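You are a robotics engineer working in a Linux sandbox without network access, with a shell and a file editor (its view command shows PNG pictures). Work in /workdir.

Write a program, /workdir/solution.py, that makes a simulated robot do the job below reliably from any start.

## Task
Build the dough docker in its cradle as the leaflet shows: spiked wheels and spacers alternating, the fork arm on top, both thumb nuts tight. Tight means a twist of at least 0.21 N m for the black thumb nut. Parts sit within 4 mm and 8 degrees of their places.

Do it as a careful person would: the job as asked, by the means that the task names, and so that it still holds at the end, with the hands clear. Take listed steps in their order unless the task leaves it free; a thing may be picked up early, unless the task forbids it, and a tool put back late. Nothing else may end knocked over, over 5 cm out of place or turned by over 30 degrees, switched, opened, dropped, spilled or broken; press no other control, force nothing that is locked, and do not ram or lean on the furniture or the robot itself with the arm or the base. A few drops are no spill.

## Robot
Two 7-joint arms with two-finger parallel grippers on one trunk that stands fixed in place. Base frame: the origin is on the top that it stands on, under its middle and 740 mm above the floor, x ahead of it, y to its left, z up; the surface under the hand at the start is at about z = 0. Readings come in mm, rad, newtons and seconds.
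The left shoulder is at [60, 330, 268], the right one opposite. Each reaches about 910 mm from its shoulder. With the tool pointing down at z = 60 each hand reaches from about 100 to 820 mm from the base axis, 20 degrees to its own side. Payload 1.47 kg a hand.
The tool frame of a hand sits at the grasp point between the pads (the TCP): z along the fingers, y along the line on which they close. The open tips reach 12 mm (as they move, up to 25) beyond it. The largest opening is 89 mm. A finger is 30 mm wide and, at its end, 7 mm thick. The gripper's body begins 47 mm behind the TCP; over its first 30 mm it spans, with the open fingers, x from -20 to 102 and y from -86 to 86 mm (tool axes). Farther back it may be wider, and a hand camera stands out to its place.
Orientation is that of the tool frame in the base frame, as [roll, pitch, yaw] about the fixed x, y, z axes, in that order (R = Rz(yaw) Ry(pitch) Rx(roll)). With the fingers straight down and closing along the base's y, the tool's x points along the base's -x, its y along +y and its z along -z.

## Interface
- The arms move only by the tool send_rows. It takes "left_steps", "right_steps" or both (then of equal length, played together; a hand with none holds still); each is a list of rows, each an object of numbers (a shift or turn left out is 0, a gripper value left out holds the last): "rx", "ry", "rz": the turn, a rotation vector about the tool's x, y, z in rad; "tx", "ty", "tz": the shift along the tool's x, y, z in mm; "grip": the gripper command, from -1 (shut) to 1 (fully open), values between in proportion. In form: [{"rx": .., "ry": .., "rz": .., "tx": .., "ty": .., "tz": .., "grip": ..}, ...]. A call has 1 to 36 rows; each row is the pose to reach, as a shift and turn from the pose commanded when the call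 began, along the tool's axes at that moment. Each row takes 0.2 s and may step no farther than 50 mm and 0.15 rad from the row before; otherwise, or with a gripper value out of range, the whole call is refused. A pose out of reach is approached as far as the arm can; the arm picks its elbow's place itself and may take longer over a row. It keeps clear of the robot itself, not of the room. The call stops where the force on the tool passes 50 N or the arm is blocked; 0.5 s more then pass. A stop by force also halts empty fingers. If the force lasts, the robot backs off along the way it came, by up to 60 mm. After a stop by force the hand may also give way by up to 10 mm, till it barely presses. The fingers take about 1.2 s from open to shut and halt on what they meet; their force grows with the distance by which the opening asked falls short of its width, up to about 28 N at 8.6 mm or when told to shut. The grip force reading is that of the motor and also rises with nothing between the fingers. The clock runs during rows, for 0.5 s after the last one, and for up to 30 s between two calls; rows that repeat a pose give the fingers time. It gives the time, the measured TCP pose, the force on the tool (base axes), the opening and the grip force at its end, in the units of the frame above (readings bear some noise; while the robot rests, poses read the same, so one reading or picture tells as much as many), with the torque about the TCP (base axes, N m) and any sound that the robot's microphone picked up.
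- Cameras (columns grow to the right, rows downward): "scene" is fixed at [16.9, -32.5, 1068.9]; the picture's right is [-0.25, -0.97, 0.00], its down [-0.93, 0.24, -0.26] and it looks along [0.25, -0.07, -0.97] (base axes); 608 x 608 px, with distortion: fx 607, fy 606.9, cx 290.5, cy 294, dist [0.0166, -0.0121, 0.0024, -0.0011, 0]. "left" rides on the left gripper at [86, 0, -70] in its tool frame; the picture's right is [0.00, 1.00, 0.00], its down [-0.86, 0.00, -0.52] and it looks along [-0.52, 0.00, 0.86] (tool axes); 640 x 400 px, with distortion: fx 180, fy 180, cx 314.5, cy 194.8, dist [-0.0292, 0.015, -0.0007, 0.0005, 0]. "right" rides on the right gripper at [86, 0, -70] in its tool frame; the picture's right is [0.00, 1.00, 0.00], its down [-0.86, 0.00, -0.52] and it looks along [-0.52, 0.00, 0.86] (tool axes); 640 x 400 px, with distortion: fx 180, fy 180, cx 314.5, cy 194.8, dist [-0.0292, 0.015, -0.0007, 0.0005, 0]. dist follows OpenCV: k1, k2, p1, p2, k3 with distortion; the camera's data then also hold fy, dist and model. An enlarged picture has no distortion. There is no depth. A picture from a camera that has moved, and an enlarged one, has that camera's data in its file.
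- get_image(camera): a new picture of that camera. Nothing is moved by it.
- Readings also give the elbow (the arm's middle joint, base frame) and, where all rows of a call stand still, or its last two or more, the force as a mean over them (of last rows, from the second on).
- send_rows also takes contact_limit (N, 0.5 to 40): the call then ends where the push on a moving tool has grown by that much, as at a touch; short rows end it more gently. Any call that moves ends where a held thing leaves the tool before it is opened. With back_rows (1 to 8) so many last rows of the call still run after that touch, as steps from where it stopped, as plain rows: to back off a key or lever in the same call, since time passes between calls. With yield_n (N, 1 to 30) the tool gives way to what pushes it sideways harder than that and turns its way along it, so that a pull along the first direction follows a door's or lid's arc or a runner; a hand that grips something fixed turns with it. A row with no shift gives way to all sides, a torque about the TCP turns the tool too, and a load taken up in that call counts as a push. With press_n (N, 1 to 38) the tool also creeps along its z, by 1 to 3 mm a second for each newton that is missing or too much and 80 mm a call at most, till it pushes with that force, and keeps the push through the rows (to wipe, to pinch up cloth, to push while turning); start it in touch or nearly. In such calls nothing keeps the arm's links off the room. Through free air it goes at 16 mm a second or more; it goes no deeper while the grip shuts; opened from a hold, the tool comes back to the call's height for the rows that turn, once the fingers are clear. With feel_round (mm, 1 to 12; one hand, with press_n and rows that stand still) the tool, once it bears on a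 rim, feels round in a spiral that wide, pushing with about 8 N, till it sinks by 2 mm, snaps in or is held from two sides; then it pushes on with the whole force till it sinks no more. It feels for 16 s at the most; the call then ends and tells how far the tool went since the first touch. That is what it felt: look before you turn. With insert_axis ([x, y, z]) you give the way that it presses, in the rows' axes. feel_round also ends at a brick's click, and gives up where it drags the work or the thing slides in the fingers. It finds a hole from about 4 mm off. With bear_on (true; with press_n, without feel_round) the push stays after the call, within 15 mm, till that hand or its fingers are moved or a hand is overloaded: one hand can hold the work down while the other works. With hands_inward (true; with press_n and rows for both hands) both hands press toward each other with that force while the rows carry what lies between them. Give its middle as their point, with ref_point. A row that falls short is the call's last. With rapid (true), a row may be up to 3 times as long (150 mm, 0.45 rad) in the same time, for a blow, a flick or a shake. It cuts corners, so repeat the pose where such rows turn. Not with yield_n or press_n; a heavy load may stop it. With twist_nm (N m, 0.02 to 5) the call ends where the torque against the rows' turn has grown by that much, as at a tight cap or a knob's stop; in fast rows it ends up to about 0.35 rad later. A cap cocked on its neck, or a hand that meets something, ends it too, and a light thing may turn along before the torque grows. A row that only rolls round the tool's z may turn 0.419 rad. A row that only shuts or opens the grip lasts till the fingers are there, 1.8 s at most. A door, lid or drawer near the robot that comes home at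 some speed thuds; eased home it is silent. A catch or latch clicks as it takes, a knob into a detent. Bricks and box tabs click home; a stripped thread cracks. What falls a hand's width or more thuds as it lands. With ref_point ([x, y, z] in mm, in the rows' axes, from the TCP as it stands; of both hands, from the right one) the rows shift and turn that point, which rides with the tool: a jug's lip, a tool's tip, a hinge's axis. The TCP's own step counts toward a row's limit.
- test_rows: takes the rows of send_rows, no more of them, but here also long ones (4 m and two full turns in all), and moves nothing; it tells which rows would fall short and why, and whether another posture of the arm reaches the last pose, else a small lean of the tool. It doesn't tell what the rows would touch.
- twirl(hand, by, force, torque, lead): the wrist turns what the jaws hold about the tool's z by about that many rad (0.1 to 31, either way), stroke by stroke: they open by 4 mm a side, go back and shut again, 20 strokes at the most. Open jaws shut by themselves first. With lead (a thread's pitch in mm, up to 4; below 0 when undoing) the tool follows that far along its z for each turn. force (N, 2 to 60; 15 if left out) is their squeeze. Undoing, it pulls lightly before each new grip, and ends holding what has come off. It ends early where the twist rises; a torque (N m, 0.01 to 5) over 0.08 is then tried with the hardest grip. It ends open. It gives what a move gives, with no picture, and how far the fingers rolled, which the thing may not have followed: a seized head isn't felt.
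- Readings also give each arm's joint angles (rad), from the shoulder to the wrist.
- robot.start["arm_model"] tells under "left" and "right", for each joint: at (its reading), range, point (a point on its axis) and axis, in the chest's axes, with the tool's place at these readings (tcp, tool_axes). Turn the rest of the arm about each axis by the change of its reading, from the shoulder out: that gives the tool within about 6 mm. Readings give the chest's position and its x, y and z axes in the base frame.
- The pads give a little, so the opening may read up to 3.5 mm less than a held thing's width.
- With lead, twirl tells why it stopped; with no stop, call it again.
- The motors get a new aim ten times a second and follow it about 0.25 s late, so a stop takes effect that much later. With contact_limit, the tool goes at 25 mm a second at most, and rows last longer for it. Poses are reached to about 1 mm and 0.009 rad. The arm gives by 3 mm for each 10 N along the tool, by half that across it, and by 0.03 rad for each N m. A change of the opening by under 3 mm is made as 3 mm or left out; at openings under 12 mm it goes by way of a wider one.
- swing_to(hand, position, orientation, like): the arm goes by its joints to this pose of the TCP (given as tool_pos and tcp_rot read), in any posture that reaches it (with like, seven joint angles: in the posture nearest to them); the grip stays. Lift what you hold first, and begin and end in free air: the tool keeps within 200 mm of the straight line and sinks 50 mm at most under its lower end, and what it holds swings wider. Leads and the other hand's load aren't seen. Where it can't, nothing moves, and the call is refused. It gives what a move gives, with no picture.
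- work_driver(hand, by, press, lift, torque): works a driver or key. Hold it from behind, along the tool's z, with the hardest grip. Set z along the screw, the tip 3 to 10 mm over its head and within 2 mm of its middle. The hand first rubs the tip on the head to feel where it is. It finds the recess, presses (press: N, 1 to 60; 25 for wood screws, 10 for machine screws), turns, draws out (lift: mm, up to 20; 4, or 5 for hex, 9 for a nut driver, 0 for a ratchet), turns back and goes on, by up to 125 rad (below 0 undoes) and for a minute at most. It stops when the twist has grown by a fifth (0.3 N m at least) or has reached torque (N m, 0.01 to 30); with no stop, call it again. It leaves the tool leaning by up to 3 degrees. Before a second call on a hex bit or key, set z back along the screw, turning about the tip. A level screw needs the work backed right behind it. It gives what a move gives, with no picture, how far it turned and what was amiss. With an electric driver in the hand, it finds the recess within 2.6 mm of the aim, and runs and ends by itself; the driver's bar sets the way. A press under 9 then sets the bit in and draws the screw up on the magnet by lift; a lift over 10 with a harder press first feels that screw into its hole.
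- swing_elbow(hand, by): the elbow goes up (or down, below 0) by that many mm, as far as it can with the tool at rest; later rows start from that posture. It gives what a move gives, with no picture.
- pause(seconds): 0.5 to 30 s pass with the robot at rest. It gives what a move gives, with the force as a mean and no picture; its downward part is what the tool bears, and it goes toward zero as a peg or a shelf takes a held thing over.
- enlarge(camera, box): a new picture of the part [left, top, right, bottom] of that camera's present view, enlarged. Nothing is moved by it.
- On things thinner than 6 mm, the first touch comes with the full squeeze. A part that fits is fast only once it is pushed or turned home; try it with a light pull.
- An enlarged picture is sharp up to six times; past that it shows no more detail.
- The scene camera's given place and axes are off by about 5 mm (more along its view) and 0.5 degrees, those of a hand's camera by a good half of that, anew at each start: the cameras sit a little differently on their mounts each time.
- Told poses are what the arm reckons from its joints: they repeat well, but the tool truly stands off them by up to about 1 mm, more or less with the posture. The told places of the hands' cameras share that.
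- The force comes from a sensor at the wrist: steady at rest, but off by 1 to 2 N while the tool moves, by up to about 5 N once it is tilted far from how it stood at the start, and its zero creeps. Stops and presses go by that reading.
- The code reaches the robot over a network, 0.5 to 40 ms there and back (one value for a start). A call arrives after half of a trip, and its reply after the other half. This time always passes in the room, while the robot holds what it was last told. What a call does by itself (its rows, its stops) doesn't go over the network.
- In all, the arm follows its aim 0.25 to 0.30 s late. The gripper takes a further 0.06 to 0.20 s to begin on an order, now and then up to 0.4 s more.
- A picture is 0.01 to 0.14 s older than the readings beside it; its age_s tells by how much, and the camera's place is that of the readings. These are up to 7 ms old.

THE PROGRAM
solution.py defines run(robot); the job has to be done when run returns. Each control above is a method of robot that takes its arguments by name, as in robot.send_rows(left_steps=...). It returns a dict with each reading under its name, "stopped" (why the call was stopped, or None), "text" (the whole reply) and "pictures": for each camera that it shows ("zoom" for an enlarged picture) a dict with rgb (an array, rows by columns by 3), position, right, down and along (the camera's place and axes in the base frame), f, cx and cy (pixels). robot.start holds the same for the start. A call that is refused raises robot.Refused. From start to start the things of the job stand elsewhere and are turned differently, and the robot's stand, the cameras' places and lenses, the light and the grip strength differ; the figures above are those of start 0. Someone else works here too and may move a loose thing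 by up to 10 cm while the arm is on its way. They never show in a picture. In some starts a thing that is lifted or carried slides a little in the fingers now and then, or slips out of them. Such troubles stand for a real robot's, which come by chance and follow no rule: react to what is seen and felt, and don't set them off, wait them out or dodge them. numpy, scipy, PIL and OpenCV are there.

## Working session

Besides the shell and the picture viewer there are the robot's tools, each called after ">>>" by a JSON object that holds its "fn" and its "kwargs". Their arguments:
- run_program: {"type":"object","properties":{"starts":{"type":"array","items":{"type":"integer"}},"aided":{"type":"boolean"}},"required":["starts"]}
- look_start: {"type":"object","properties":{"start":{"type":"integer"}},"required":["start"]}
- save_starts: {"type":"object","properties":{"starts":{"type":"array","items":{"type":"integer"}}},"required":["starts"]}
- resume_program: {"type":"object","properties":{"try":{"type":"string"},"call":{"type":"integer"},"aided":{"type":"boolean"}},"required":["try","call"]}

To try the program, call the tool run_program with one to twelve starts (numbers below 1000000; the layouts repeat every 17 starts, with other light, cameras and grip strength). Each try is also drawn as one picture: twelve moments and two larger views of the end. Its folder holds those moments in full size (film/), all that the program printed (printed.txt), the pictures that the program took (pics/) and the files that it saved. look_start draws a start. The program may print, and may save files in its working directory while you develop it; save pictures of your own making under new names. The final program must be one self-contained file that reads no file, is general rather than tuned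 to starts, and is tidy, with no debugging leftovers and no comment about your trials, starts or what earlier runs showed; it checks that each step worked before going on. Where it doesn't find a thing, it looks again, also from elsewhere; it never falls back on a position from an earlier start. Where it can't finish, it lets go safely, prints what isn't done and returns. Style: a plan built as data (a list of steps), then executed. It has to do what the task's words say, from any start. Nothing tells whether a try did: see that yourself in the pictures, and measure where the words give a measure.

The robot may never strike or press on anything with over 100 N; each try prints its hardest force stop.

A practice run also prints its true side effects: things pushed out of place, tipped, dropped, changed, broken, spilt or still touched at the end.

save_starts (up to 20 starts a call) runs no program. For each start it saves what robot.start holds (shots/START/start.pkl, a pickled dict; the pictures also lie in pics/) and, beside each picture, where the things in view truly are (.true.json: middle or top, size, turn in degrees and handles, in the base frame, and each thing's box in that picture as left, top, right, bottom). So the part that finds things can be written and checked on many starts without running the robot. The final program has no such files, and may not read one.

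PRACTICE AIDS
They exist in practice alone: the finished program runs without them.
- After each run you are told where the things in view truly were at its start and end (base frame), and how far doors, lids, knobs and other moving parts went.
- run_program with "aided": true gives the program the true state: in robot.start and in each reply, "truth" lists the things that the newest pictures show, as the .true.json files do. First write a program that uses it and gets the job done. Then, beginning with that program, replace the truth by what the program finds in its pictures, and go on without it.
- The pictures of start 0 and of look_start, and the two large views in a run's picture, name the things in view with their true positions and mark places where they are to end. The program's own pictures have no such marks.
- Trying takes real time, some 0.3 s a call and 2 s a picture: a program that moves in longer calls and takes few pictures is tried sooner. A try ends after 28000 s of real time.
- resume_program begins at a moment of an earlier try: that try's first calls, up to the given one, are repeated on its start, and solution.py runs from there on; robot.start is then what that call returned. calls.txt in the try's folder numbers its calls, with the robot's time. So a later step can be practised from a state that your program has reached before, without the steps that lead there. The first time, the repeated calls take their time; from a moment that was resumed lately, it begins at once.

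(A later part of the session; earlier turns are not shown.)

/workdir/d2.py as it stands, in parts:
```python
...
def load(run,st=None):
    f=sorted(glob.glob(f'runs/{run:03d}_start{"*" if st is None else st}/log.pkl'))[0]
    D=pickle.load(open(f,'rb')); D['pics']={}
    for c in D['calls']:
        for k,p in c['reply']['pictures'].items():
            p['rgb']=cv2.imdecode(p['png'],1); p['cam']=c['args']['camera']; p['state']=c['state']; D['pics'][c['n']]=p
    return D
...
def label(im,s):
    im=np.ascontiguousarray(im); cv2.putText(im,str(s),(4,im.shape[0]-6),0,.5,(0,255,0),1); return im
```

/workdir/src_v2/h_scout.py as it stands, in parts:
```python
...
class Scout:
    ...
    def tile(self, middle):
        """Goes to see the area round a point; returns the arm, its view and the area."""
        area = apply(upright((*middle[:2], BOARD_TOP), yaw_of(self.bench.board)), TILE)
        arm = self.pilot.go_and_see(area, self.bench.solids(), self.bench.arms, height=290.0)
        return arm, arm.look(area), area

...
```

```bash
cd /workdir && for s in 2 3 8; do echo "== $s"; grep -v "enlarge\|test_rows" runs/035_start$s/trace.txt | grep -m1 -B11 -A7 "shut to [34]. mm" | sed -e "s/{'contact_limit': \([0-9]\).0}/c\1/" -e 's/ M \[[^]]*\]//' | cut -c1-210 ; done; echo == 13;  grep -v "enlarge\|test_rows" runs/035_start13/trace.txt | grep -m1 -B10 -A8 "on its way down" | sed -e "s/{'contact_limit': \([0-9]\).0}/c\1/" -e 's/ M \[[^]]*\]//' | cut -c1-210
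```

```text
== 2
CHECK spacer 6 on the axle 0.91 [-0.35  0.37 -0.21] [ 0.08 -0.22  0.  ]
PICK left spiked wheel [300.32   0.14  22.15] heading 142 tilt 35 [-10.5   -0.    16.81] 54.7
#978 2275s swing l  [299.1, 0.9, 255.0] F [-0.8, 0.6, -0.1] w 36.8 0.1
#979 2276s send_ l  [300.1, 0.8, 255.8] F [-0.8, 0.6, 0.0] w 66.7 0.1
follow spiked wheel 0.91 [299.07   2.15  22.02] by [-1.25  2.01 -0.13] [-0.31 -0.34  0.24]
#981 2284s send_ l c7 [298.5, 2.8, 86.9] F [-0.6, 0.7, -0.5] w 66.7 0.1
follow spiked wheel 0.9 [299.05   2.05  21.61] by [-0.02 -0.1  -0.41] [-0.65 -0.67 -0.05]
#983 2286s send_ l c7 [297.1, 3.8, 66.3] F [-1.2, 0.2, -0.4] w 66.7 0.1
#984 2288s send_ l c5 [297.9, 2.9, 41.4] F [-1.2, 0.4, -0.1] w 66.7 0.0
#985 2290s send_ l  [299.1, 2.5, 45.5] F [-0.5, 4.9, 12.9] w 43.2 27.2
#986 2292s send_ l  [298.4, 2.3, 46.0] F [-0.9, 0.8, -0.2] w 66.7 0.0
>> Trouble with the spiked wheel 7 on the axle: the fingers shut to 43 mm, which is not the spiked wheel.
#987 2293s send_ l c7 [298.2, 3.8, 66.5] F [-1.0, 0.5, -0.1] w 66.7 0.0
#988 2296s send_ l  [297.4, 3.7, 253.8] F [-0.5, 0.9, -0.6] w 66.7 0.1
#989 2299s swing l  [318.2, -7.9, 290.0] F [-0.4, 0.3, 0.7] w 66.7 0.0
hints spiked wheel True [(np.float64(0.33), [294.0, 2.0, 7.0])]
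#991 2302s swing l  [253.3, 24.7, 255.0] F [-0.4, -0.2, 0.7] w 66.7 0.1
#993 2306s swing l  [234.9, 95.6, 255.0] F [-0.3, -0.2, 0.5] w 66.7 0.1
EXAMINE spiked wheel 0.86 [297.92  -0.77  21.5 ] yaw 6.5 tilt 4.6
== 3
hints spacer False [(np.float64(0.04), [228.0, -306.0, 21.0])]
PICK right spiked wheel [353.44 -97.29  21.61] heading 165 tilt 12 [-9.   -0.   21.81] 54.7
#857 1830s swing r  [360.0, -96.5, 255.4] F [0.6, 1.1, 1.0] w 0.0 16.8
#858 1832s send_ r  [359.2, -96.1, 256.0] F [0.7, 1.0, 1.1] w 66.8 0.0
follow spiked wheel 0.48 [345.25 -92.41  21.27] by [-8.19  4.88 -0.34] [ 0.03  0.17 -1.79]
#860 1840s send_ r c7 [351.2, -91.8, 88.6] F [0.4, 0.8, 0.8] w 66.8 0.0
follow spiked wheel 0.42 [344.93 -92.21  21.16] by [-0.32  0.2  -0.11] [0.27 0.39 1.73]
#862 1842s send_ r c7 [350.8, -91.0, 69.2] F [0.4, 0.8, 0.7] w 66.8 0.0
#863 1844s send_ r c5 [351.0, -90.7, 44.1] F [0.5, 0.8, 0.9] w 66.8 0.0
#864 1846s send_ r  [350.9, -90.2, 45.2] F [0.1, 1.1, 4.3] w 45.2 19.8
#865 1848s send_ r  [350.7, -91.6, 43.9] F [0.4, 1.3, 1.0] w 66.5 0.3
>> Trouble with the spiked wheel 5 on the axle: the fingers shut to 45 mm, which is not the spiked wheel.
#866 1850s send_ r c7 [350.1, -91.9, 69.0] F [0.0, 1.1, 0.8] w 66.5 0.0
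#867 1852s send_ r  [350.1, -91.5, 254.3] F [0.6, 0.8, 1.1] w 66.5 0.1
#868 1854s swing r  [371.0, -103.5, 289.7] F [0.0, 0.9, 1.0] w 66.5 0.2
hints spiked wheel True [(np.float64(0.41), [341.0, -96.0, 18.0]), (np.float64(0.07), [416.0, -78.0, 28.0])]
#870 1859s swing r  [301.9, -73.7, 255.6] F [0.5, 1.0, 0.8] w 66.5 0.0
#872 1862s swing r  [231.6, -92.9, 255.3] F [0.4, 1.3, 0.8] w 66.5 0.1
EXAMINE spiked wheel 0.9 [341.09 -96.35  19.14] yaw 13.6 tilt 0.1
== 8
CHECK spacer 4 on the axle 0.93 [ 0.03 -0.44 -0.14] [ 0.11 -0.07 -0.  ]
PICK right spiked wheel [270.16 -39.35  22.51] heading -133 tilt 24 [12.    0.   21.81] 54.7
#602 1325s swing r  [265.9, -38.2, 258.9] F [0.0, -0.2, 0.6] w 36.4 0.1
#603 1326s send_ r  [265.9, -38.4, 258.8] F [-0.3, -0.1, 0.7] w 66.5 0.1
follow spiked wheel 0.77 [271.01 -34.09  22.61] by [0.85 5.26 0.1 ] [ 0.12  0.34 -3.63]
#605 1334s send_ r c7 [266.4, -33.7, 91.9] F [-0.1, -0.2, 0.7] w 66.5 0.0
follow spiked wheel 0.57 [270.92 -34.15  22.21] by [-0.08 -0.07 -0.39] [ 0.37  0.51 -0.12]
#607 1336s send_ r c7 [266.8, -33.5, 71.7] F [0.0, 0.1, 0.5] w 66.5 0.1
#608 1338s send_ r c5 [266.5, -33.3, 46.5] F [0.0, 0.0, 0.9] w 66.5 0.1
#609 1340s send_ r  [267.8, -32.2, 50.0] F [0.3, 0.6, 7.2] w 32.9 26.2
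#610 1342s send_ r  [267.8, -32.2, 50.0] F [-0.3, 0.1, 0.4] w 66.8 0.0
>> Trouble with the spiked wheel 5 on the axle: the fingers shut to 33 mm, which is not the spiked wheel.
#611 1344s send_ r c7 [266.5, -33.5, 72.0] F [0.1, -0.2, 0.7] w 66.8 0.1
#612 1346s send_ r  [266.6, -34.4, 257.1] F [-0.4, 0.3, 0.5] w 66.8 0.0
#613 1348s swing r  [287.4, -22.2, 289.6] F [0.2, -0.2, 0.6] w 66.8 0.0
hints spiked wheel True [(np.float64(0.27), [273.0, -32.0, 19.0]), (np.float64(0.13), [320.0, -28.0, 26.0])]
#615 1354s swing r  [214.6, -125.4, 255.1] F [-0.1, 0.3, 0.5] w 66.8 0.1
#617 1358s swing r  [249.6, -71.2, 255.0] F [-0.4, 0.4, 0.1] w 66.8 0.1
EXAMINE spiked wheel 0.89 [273.39 -32.39  21.17] yaw 27.8 tilt 5.1
== 13
#752 1686s swing r  [332.4, -280.7, 254.2] F [-0.1, 0.4, -0.5] w 66.4 0.1
#754 1690s swing r  [275.5, -355.4, 254.3] F [0.1, 0.5, -0.2] w 66.4 0.0
EXAMINE spiked wheel 0.76 [ 373.48 -303.7    27.11] yaw 18.8 tilt 22.2
PICK right spiked wheel [ 373.48 -303.7    27.11] heading 151 tilt 22 [ 7.5  -0.   19.31] 54.7
#756 1724s swing r  [373.1, -305.4, 257.2] F [0.3, 0.3, -0.7] w 66.4 0.1
follow spiked wheel 0.85 [ 373.37 -303.93   26.6 ] by [-0.11 -0.23 -0.51] [-0.04  0.06 -0.14]
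#758 1732s send_ r c7 [372.4, -305.4, 92.2] F [0.3, 0.1, -0.5] w 66.4 0.1
follow spiked wheel 0.84 [ 373.28 -303.81   26.14] by [-0.08  0.12 -0.46] [-0.11  0.39 -0.06]
#760 1733s send_ r c7 [372.3, -305.3, 71.8] F [0.4, 0.1, -0.5] w 66.4 0.0
#761 1736s send_ r c5 [372.9, -305.5, 50.9] F [0.2, -0.1, 0.1] w 66.4 0.8 stopped in row 11 (right hand): the force on the tool changed by as much as was asked; the commanded pose now lies on the row's line, as
>> Trouble with the spiked wheel 6 on the axle: the right hand met something on its way down.
#762 1738s send_ r c7 [372.6, -305.4, 75.9] F [0.3, 0.4, -0.7] w 66.4 0.1
#763 1740s send_ r  [372.4, -305.6, 255.9] F [0.3, 0.2, -0.4] w 66.4 0.0
#764 1742s swing r  [393.3, -317.8, 289.6] F [0.0, 0.1, -0.8] w 66.4 0.1
hints spiked wheel True [(np.float64(0.22), [373.0, -303.0, 22.0]), (np.float64(0.19), [425.0, -315.0, 26.0])]
#766 1745s swing r  [332.7, -280.8, 255.0] F [0.1, 0.3, -0.3] w 66.4 0.1
#768 1750s swing r  [275.3, -355.0, 254.8] F [0.2, 0.3, -0.3] w 66.4 0.1
EXAMINE spiked wheel 0.77 [ 373.27 -303.7    27.11] yaw 18.7 tilt 22.2
PICK right spiked wheel [ 373.27 -303.7    27.11] heading 123 tilt 37 [10.5  -0.   16.31] 54.7
```

```bash
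cd /workdir && cat > t44.py <<'EOF'
from dims import *
import sys
ims=[]
for a in sys.argv[1:]:
    run,st,ns=a.split(':'); D=load(int(run),int(st))
    for n in map(int,ns.split(',')):
        im=(255*(D['pics'][n]['rgb']/255.)**.7).astype(np.uint8); s=min(390/im.shape[1],300/im.shape[0])
        ims.append(label(cv2.resize(im,None,fx=s,fy=s,interpolation=cv2.INTER_AREA),f'{st}:{n}'))
tile(ims,'t44.png',4)
EOF
python3 t44.py 35:2:980,982,992,994 35:3:859,861,871,873 35:8:604,606,616,618 35:13:753,755,757,759; for s in 2 3 8 13; do echo "== $s"; grep -v "enlarge\|test_rows" runs/035_start$s/trace.txt | grep -m1 -B9 -A7 "fell short" | sed -e "s/{'contact_limit': \([0-9]\).0}/c\1/" -e 's/ M \[[^]]*\]//' | cut -c1-330 ; done
```

```text
== 2
#995 2338s swing l  [224.5, 469.2, 389.0] F [-0.5, -0.1, 0.6] w 66.7 0.1
#996 2341s swing r  [296.0, -0.3, 255.1] F [-2.7, 0.2, -0.4] w 37.5 0.0
#997 2343s send_ r  [296.2, -0.6, 255.8] F [-2.5, 0.0, -0.2] w 66.5 0.0
follow spiked wheel 0.88 [298.03  -1.98  21.39] by [ 0.11 -1.21 -0.11] [-0.14 -0.37 -0.11]
#999 2350s send_ r c7 [295.9, -2.0, 87.6] F [-2.7, 0.1, -0.6] w 66.5 0.0
follow spiked wheel 0.88 [297.91  -2.    21.17] by [-0.12 -0.02 -0.23] [-0.36 -0.8   0.03]
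#1001 2352s send_ r c7 [295.5, -1.4, 67.3] F [-2.8, 0.2, -0.5] w 66.5 0.0
#1002 2354s send_ r c5 [295.6, -1.9, 41.3] F [-2.7, 0.2, -0.5] w 66.5 0.0
#1003 2356s send_ r  [295.1, 1.8, 47.5] F [-5.2, 0.3, 12.6] w 43.7 27.9
>> Trouble with the spiked wheel 7 on the axle: the right hand fell short of its aim.
#1004 2357s send_ r c7 [294.8, 1.2, 50.0] F [-3.8, -1.6, 5.4] w 32.9 25.9 stopped in row 2 (right hand): the force on the tool changed by as much as was asked; the commanded pose now lies on the row's line, as far along as the tool got
>> Trouble with the spiked wheel 7 on the axle: the right hand met something on its way.
#1005 2359s send_ r c7 [294.8, 1.8, 73.3] F [-2.8, 0.4, -0.6] w 32.9 27.9
#1006 2361s send_ r  [294.7, 1.6, 256.0] F [-2.7, 0.6, -0.7] w 32.9 27.4
#1007 2364s swing r  [297.9, -108.9, 290.4] F [-2.1, -0.5, -0.4] w 32.9 27.7
hints spiked wheel True []
hints spiked wheel False []
== 3
hints spacer False [(np.float64(0.0), [228.0, -306.0, 18.0])]
PICK right spiked wheel [341.09 -96.35  19.  ] heading -61 tilt 30 [12.    0.   19.31] 54.7
#938 2002s swing r  [341.6, -96.9, 254.5] F [0.5, 1.2, 0.7] w 66.5 0.1
follow spiked wheel 0.88 [340.95 -96.7   19.01] by [-0.14 -0.35  0.01] [-0.08  0.06 -0.03]
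#940 2009s send_ r c7 [341.5, -97.0, 86.0] F [0.9, 1.4, 1.0] w 66.5 0.0
follow spiked wheel 0.7 [340.96 -96.26  20.05] by [0.   0.44 1.04] [-0.02  0.14 -0.16]
#942 2011s send_ r c7 [342.0, -96.5, 67.8] F [0.9, 1.5, 1.0] w 66.5 0.1
#943 2014s send_ r c5 [341.9, -96.4, 42.7] F [0.7, 1.3, 1.4] w 66.5 0.0
#944 2016s send_ r  [342.7, -94.0, 48.2] F [-0.4, 1.1, 12.4] w 32.8 19.2
>> Trouble with the spiked wheel 5 on the axle: the right hand fell short of its aim.
#945 2018s send_ r c7 [341.4, -96.5, 67.8] F [0.5, 1.1, 0.5] w 32.8 19.2
>> Trouble with the spiked wheel 5 on the axle: the right hand fell short of its aim.
#946 2019s send_ r c7 [341.2, -96.4, 92.7] F [0.8, 0.8, 1.0] w 32.8 18.9
#947 2021s send_ r  [341.1, -96.5, 257.8] F [0.6, 1.0, 0.8] w 32.8 19.2
#948 2024s swing r  [244.1, -147.5, 290.2] F [0.9, 1.0, 0.9] w 32.8 18.9
hints spiked wheel True []
hints spiked wheel False []
== 8
EXAMINE spiked wheel 0.89 [273.39 -32.39  21.17] yaw 27.8 tilt 5.1
PICK right spiked wheel [313.53 -30.4   22.2 ] heading -74 tilt 12 [ 6.   -0.   21.31] 54.7
#619 1390s swing r  [319.8, -34.6, 256.8] F [0.1, 0.2, 0.5] w 66.8 0.0
follow spiked wheel 0.68 [319.   -29.18  22.17] by [ 5.47  1.22 -0.03] [ 0.1  -0.21 -5.77]
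#621 1397s send_ r c7 [324.0, -34.3, 88.7] F [-0.1, 0.3, 0.5] w 66.8 0.1
follow spiked wheel 0.5 [319.21 -28.96  21.88] by [ 0.21  0.22 -0.29] [-0.05 -0.33 -0.53]
#623 1399s send_ r c7 [324.1, -33.4, 68.0] F [0.0, 0.2, 0.4] w 66.8 0.1
#624 1402s send_ r c5 [324.3, -33.8, 43.3] F [-0.2, 0.3, 0.4] w 66.8 0.0
#625 1403s send_ r  [327.7, -31.1, 49.6] F [1.4, -0.4, 13.5] w 21.3 27.6
>> Trouble with the spiked wheel 5 on the axle: the right hand fell short of its aim.
#626 1405s send_ r c7 [325.0, -32.5, 69.2] F [0.5, 0.5, 2.7] w 6.6 26.9
>> Trouble with the spiked wheel 5 on the axle: the right hand fell short of its aim.
#627 1406s send_ r c7 [324.0, -32.8, 85.1] F [-0.2, -0.1, 0.2] w 0.0 21.4 stopped in row 3 (right hand): the held thing left the tool; the commanded pose is now the measured one
>> Trouble with the spiked wheel 5 on the axle: the right hand met something on its way.
#628 1408s send_ r c7 [323.5, -32.2, 110.4] F [0.2, 0.2, 0.2] w 0.0 20.9
#629 1409s send_ r  [323.8, -33.4, 253.9] F [0.0, 0.0, 0.4] w 0.0 21.8
#630 1412s swing r  [213.6, -29.3, 290.0] F [-0.2, 0.3, 0.5] w 0.0 21.6
== 13
EXAMINE spiked wheel 0.77 [ 373.27 -303.7    27.11] yaw 18.7 tilt 22.2
PICK right spiked wheel [ 373.27 -303.7    27.11] heading 123 tilt 37 [10.5  -0.   16.31] 54.7
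#770 1784s swing r  [375.6, -303.4, 258.6] F [0.2, 0.1, -0.6] w 66.4 0.1
follow spiked wheel 0.84 [ 373.55 -304.06   27.27] by [ 0.28 -0.35  0.15] [-0.12  0.04 -0.12]
#772 1792s send_ r c7 [375.9, -304.0, 91.4] F [0.3, 0.2, -0.8] w 66.4 0.1
follow spiked wheel 0.82 [ 373.44 -303.67   26.36] by [-0.11  0.39 -0.91] [ 0.03  0.37 -0.06]
#774 1793s send_ r c7 [375.7, -303.6, 70.0] F [0.1, 0.2, -0.8] w 66.4 0.1
#775 1796s send_ r c5 [377.6, -303.8, 46.9] F [1.1, -0.6, 2.6] w 66.8 0.7
#776 1798s send_ r  [380.4, -306.5, 54.8] F [-0.8, -3.5, 23.5] w 32.8 28.1
>> Trouble with the spiked wheel 6 on the axle: the right hand fell short of its aim.
#777 1800s send_ r c7 [376.0, -303.5, 70.5] F [0.4, 0.0, -1.2] w 32.8 26.9
>> Trouble with the spiked wheel 6 on the axle: the right hand fell short of its aim.
#778 1801s send_ r c7 [375.6, -303.4, 95.5] F [0.1, 0.2, -1.1] w 32.8 27.1
#779 1803s send_ r  [375.9, -303.6, 260.4] F [0.2, 0.4, -0.7] w 32.8 27.6
#780 1805s swing r  [396.5, -315.9, 290.2] F [-0.1, 0.3, -0.5] w 32.8 26.6
hints spiked wheel True [(np.float64(0.19), [425.0, -315.0, 26.0])]
#782 1808s swing r  [384.7, -291.1, 255.0] F [-0.1, 0.3, -0.5] w 32.8 26.3
```

View /workdir/t44.png

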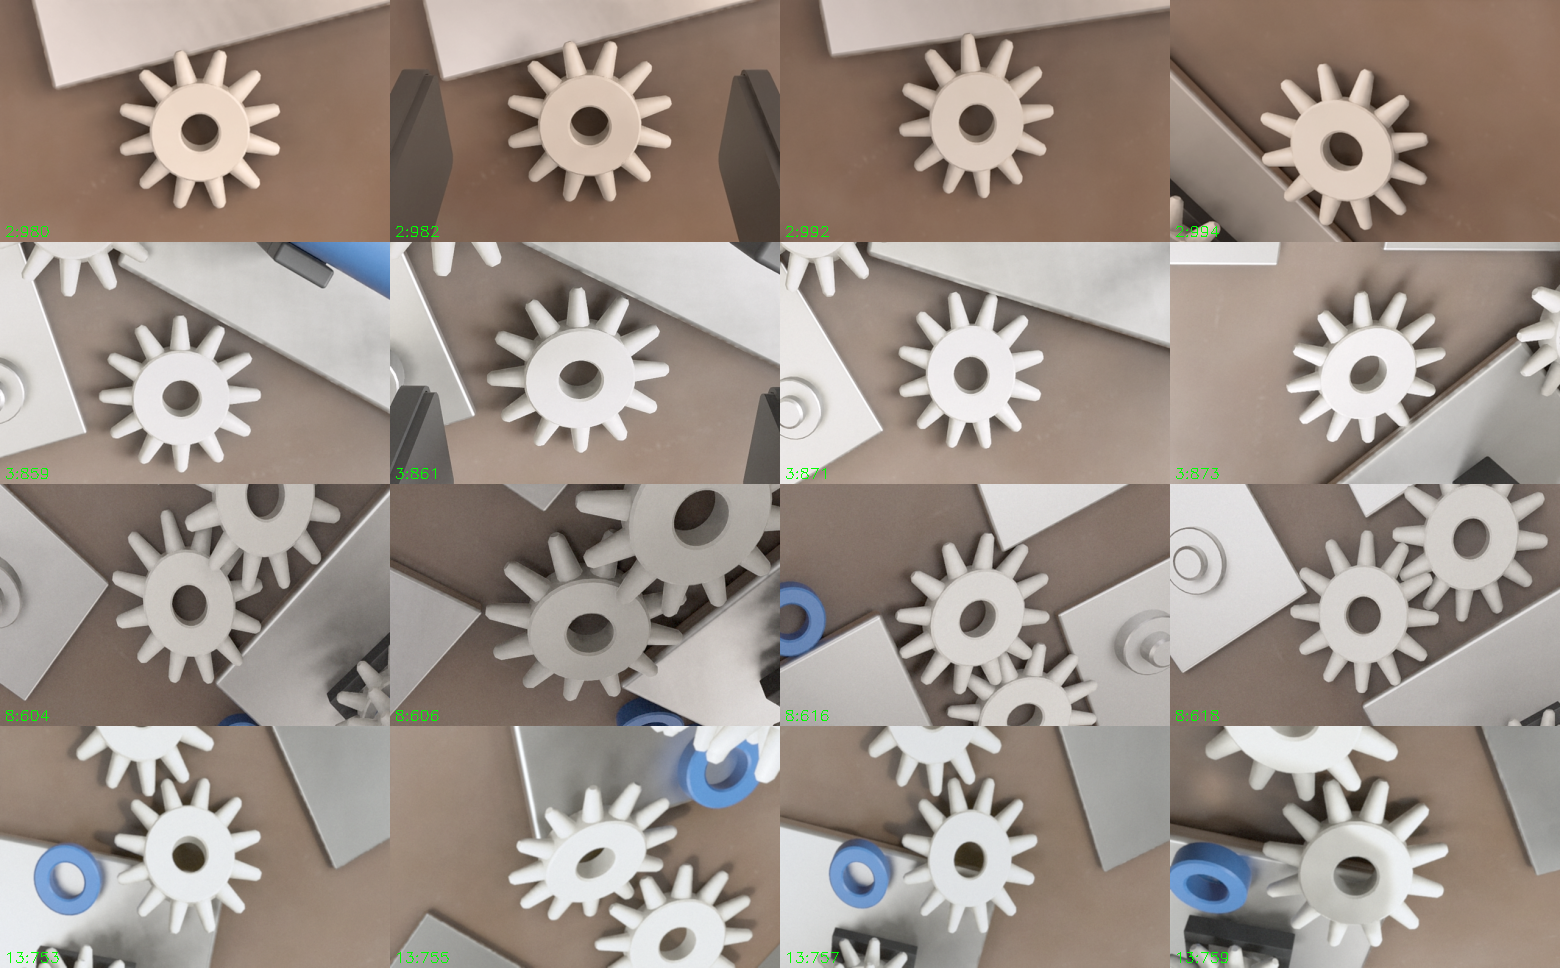

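```bash
cd /workdir && for s in 4 12 14; do echo "== $s"; grep "^DROP\|EXAMINE\|>>\|^PICK\|^DRAG\|^LAY" runs/035_start$s/trace.txt | grep -n "" | awk -F: -v s=$s '{print}' | cut -c1-130 | tail -$([ $s = 4 ] && echo 16 || echo 60) | awk '!seen[substr($0,index($0,":"),40)]++' | head -40; done
```

```text
== 4
100:PICK right spacer [ 237.89 -155.46   18.5 ] heading -15 tilt 15 [ 9.   -0.   22.88] 25.0
101:LAY [426.64 -70.78  19.54] tilt 0
102:EXAMINE spacer 0.94 [427.17 -70.55  18.09] yaw -104.8 tilt 0.2
103:PICK right spacer [427.17 -70.55  18.5 ] heading -120 tilt 0 [-0.    0.   21.88] 25.0
104:>> Trouble with the spiked wheel 7 on the axle: neither hand can get hold of the spiked wheel.
105:EXAMINE spiked wheel 0.81 [ 236.59 -107.82   26.51] yaw 7.6 tilt 21.0
107:EXAMINE spiked wheel 0.81 [ 236.17 -106.73   24.56] yaw 8.0 tilt 20.7
109:EXAMINE spiked wheel 0.83 [ 236.47 -107.37   25.15] yaw 7.9 tilt 20.6
111:EXAMINE spiked wheel 0.85 [ 236.88 -107.27   26.49] yaw 7.8 tilt 20.8
113:EXAMINE spiked wheel 0.81 [ 237.01 -107.26   25.53] yaw 7.9 tilt 20.6
115:>> Not done: spiked wheel 7 on the axle; fork arm on the studs; thumb nut tight on the axle; thumb nut tight on the post.
== 12
70:EXAMINE spacer 0.28 [ 192.63 -483.62   17.43] yaw 0.7 tilt 10.0
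71:EXAMINE spacer 0.14 [ 214.1  -428.07   20.36] yaw 0.0 tilt 0.4
72:EXAMINE spacer 0.31 [ 192.42 -483.78   17.99] yaw 1.9 tilt 8.5
73:PICK right spacer [ 313.69 -502.54   18.5 ] heading 165 tilt 0 [ 0.   -0.   21.88] 25.0
74:PICK right spiked wheel [405.76 107.06  31.  ] heading -135 tilt 0 [ 0.   -0.   16.81] 54.7
75:DROP spiked wheel u 0.00 speed 108 [406.  107.5 249.9]
76:>> Trouble with the spiked wheel 4 on the axle: the spiked wheel slipped out of the fingers (dev).
77:EXAMINE spiked wheel 0.78 [429.35  70.81  23.65] yaw -0.6 tilt 0.3
78:EXAMINE spacer 0.33 [ 213.61 -429.86   18.41] yaw -1.4 tilt 14.5
79:EXAMINE spacer 0.27 [ 192.22 -483.37   15.86] yaw 1.9 tilt 32.6
80:EXAMINE spacer 0.52 [ 193.91 -482.81   21.45] yaw -0.0 tilt 1.2
81:EXAMINE spacer 0.4 [ 213.32 -427.95   20.02] yaw -1.0 tilt 9.4
82:PICK right spiked wheel [315.32 195.68  31.  ] heading -105 tilt 0 [ 0.    0.   16.81] 54.7
83:PICK right spacer [ 214.24 -426.71   18.5 ] heading 150 tilt 15 [10.5  -0.   22.38] 25.0
84:LAY [ 264.35 -531.21   19.51] tilt 0
85:EXAMINE spacer 0.97 [ 264.78 -530.58   18.02] yaw 0.2 tilt 0.3
86:EXAMINE spacer 0.44 [ 263.77 -530.43   19.91] yaw -0.2 tilt 0.5
87:EXAMINE spacer 0.26 [ 264.8  -531.54   19.03] yaw -0.3 tilt 9.3
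88:EXAMINE spacer 0.29 [ 192.52 -484.07   16.5 ] yaw -0.3 tilt 17.1
89:PICK right spacer [ 264.78 -530.58   18.5 ] heading 135 tilt 0 [-0.   -0.   21.88] 25.0
90:DROP spacer u 0.22 speed 73 [ 321.8 -494.6  279.1]
91:>> Trouble with the spacer 4 on the axle: the spacer slipped out of the fingers (dev).
92:EXAMINE spacer 0.95 [ 245.17 -474.51   19.64] yaw -0.0 tilt 0.4
93:EXAMINE spacer 0.28 [ 192.21 -484.16   16.71] yaw -0.0 tilt 2.1
94:EXAMINE spacer 0.29 [ 196.95 -483.29   20.48] yaw 0.5 tilt 11.1
95:PICK right spacer [ 245.17 -474.51   18.5 ] heading 135 tilt 0 [-0.   -0.   21.88] 25.0
96:PICK right spiked wheel [405.44 196.18  31.  ] heading -135 tilt 0 [ 0.   -0.   16.81] 54.7
97:DROP spiked wheel u 0.93 speed 78 [ 479.7 -188.7  255. ]
98:>> Trouble with the spiked wheel 5 on the axle: the spiked wheel slipped out of the fingers (dev).
99:EXAMINE spiked wheel 0.66 [ 510.61 -214.82    5.69] yaw 23.7 tilt 0.8
100:EXAMINE spacer 0.3 [ 192.12 -484.35   19.09] yaw -0.4 tilt 8.7
101:PICK right spiked wheel [ 510.61 -214.82    5.  ] heading 99 tilt 0 [-0.   -0.   18.81] 54.7
103:EXAMINE spiked wheel 0.72 [ 527.83 -211.36    6.47] yaw 23.4 tilt 0.5
104:EXAMINE spacer 0.33 [ 191.96 -483.63   17.72] yaw -8.4 tilt 43.7
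105:EXAMINE spacer 0.29 [ 192.46 -483.62    9.72] yaw 0.0 tilt 0.8
106:PICK right spiked wheel [ 527.83 -211.36    5.  ] heading 128 tilt 0 [-0.   -0.   18.81] 54.7
107:PICK right spacer [ 193.35 -481.04   18.5 ] heading 135 tilt 15 [10.5  -0.   22.38] 25.0
108:LAY [ 244.35 -531.21   19.52] tilt 0
109:EXAMINE spacer 0.84 [ 245.07 -531.4    18.69] yaw -15.0 tilt 0.2
110:PICK right spacer [ 245.07 -531.4    18.5 ] heading 135 tilt 0 [ 0.   -0.   21.88] 25.0
== 14
46:EXAMINE spacer 0.37 [ 172.9  -260.66   20.17] yaw 0.3 tilt 3.0
47:EXAMINE spacer 0.22 [ 184.84 -318.97    8.84] yaw 0.0 tilt 1.5
48:PICK left spacer [ 243.   -129.47   18.5 ] heading 105 tilt 0 [ 0.    0.   21.88] 25.0
49:PICK left spiked wheel [314.06 208.24  31.  ] heading 165 tilt 0 [ 0.   -0.   16.81] 54.7
50:DROP spiked wheel u 0.26 speed 58 [381.3 143.8 345.1]
51:>> Trouble with the spiked wheel 3 on the axle: the spiked wheel slipped out of the fingers (dev).
52:EXAMINE spiked wheel 0.7 [380.   122.24  28.24] yaw 9.8 tilt 17.9
53:EXAMINE spiked wheel 0.53 [380.18 122.66  29.29] yaw 26.4 tilt 21.9
54:EXAMINE spacer 0.11 [ 249.76 -450.49    9.98] yaw -2.3 tilt 33.3
55:EXAMINE spacer 0.22 [ 244.66 -453.73   12.08] yaw -3.7 tilt 0.7
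56:PICK left spiked wheel [380.   122.24  28.24] heading 174 tilt 18 [ 0.   -0.   16.81] 54.7
57:PICK right spacer [ 173.01 -260.35   18.5 ] heading -150 tilt 30 [12.    0.   22.88] 25.0
58:LAY [ 243.69 -130.39   19.52] tilt 0
59:EXAMINE spacer 0.95 [ 243.42 -130.     18.61] yaw 60.2 tilt 0.5
60:EXAMINE spacer 0.86 [ 370.17 -193.94   28.09] yaw 1.4 tilt 0.3
61:PICK right spacer [ 243.42 -130.     18.5 ] heading -105 tilt 0 [ 0.   -0.   21.88] 25.0
62:DROP spacer u 0.95 speed 106 [ 397.7 -222.7  256.9]
63:>> Trouble with the spacer 3 on the axle: the spacer slipped out of the fingers (dev).
64:EXAMINE spacer 0.88 [ 389.9  -258.38   21.98] yaw 0.0 tilt 0.4
65:PICK right spacer [ 389.9  -258.38   21.98] heading -174 tilt 0 [ 0.    0.   21.88] 25.0
66:PICK right spiked wheel [404.14 207.9   31.  ] heading -135 tilt 0 [ 0.   -0.   16.81] 54.7
67:DROP spiked wheel u 0.58 speed 120 [466.5 -60.8 286.3]
68:>> Trouble with the spiked wheel 4 on the axle: the spiked wheel slipped out of the fingers (dev).
69:EXAMINE spiked wheel 0.71 [ 488.3  -112.46   10.27] yaw 6.8 tilt 16.7
70:PICK left spiked wheel [314.13 295.89  31.  ] heading 165 tilt 0 [ 0.   -0.   16.81] 54.7
71:PICK right spacer [ 370.17 -193.94   28.09] heading -119 tilt 45 [-12.     0.    23.38] 25.0
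72:LAY [ 243.69 -130.39   19.51] tilt 0
73:EXAMINE spacer 0.96 [ 243.1  -130.77   18.74] yaw -179.8 tilt 0.1
74:PICK right spacer [ 243.1  -130.77   18.5 ] heading -105 tilt 0 [-0.   -0.   21.88] 25.0
75:DROP spacer u 1.00 speed 68 [ 406.1 -230.6  253.2]
76:>> Trouble with the spacer 4 on the axle: the spacer slipped out of the fingers (dev).
77:EXAMINE spacer 0.93 [ 409.61 -246.89   22.5 ] yaw 0.1 tilt 17.3
78:PICK right spacer [ 409.61 -246.89   22.5 ] heading 91 tilt 2 [-0.   -0.   20.88] 25.0
79:LAY [ 243.69 -130.39   22.38] tilt 0
80:EXAMINE spacer 0.95 [ 243.01 -128.36   18.14] yaw 90.2 tilt 0.5
81:PICK right spacer [ 243.01 -128.36   18.5 ] heading -105 tilt 0 [ 0.   -0.   21.88] 25.0
82:PICK left spiked wheel [404.05 295.9   31.  ] heading 165 tilt 0 [ 0.   -0.   16.81] 54.7
83:DROP spiked wheel u 0.45 speed 126 [498.5  82.  297.2]
84:>> Trouble with the spiked wheel 5 on the axle: the spiked wheel slipped out of the fingers (dev).
85:PICK right spiked wheel [ 488.3  -112.46   10.27] heading 172 tilt 17 [ 0.   -0.   18.81] 54.7
```

```bash
cd /workdir && wc -l src/*.py && cat build.py
```

```text
  115 src/a_base.py
  100 src/b_shapes.py
  172 src/c_parts.py
  140 src/d_view.py
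  240 src/e_fit.py
  261 src/f_arm.py
  227 src/g_pilot.py
  186 src/h_scout.py
  463 src/i_fitter.py
   29 src/j_plan.py
 1933 total
import sys,glob,re
src=''.join(open(f).read() for f in sorted(glob.glob('src/*.py')))
open('core.py','w').write(src+'\ndef say(*a):\n    if VERBOSE: print(*a)\nVERBOSE=True\n')
args=sys.argv[1:]
if args==['final']:
    src=''.join(l for l in src.splitlines(True) if not re.match(r'\s*say\(',l))
else:
    src+=''.join('\n'+open(a).read() for a in args)+open('spy.py').read()
open('solution.py','w').write(src.rstrip()+'\n')
```

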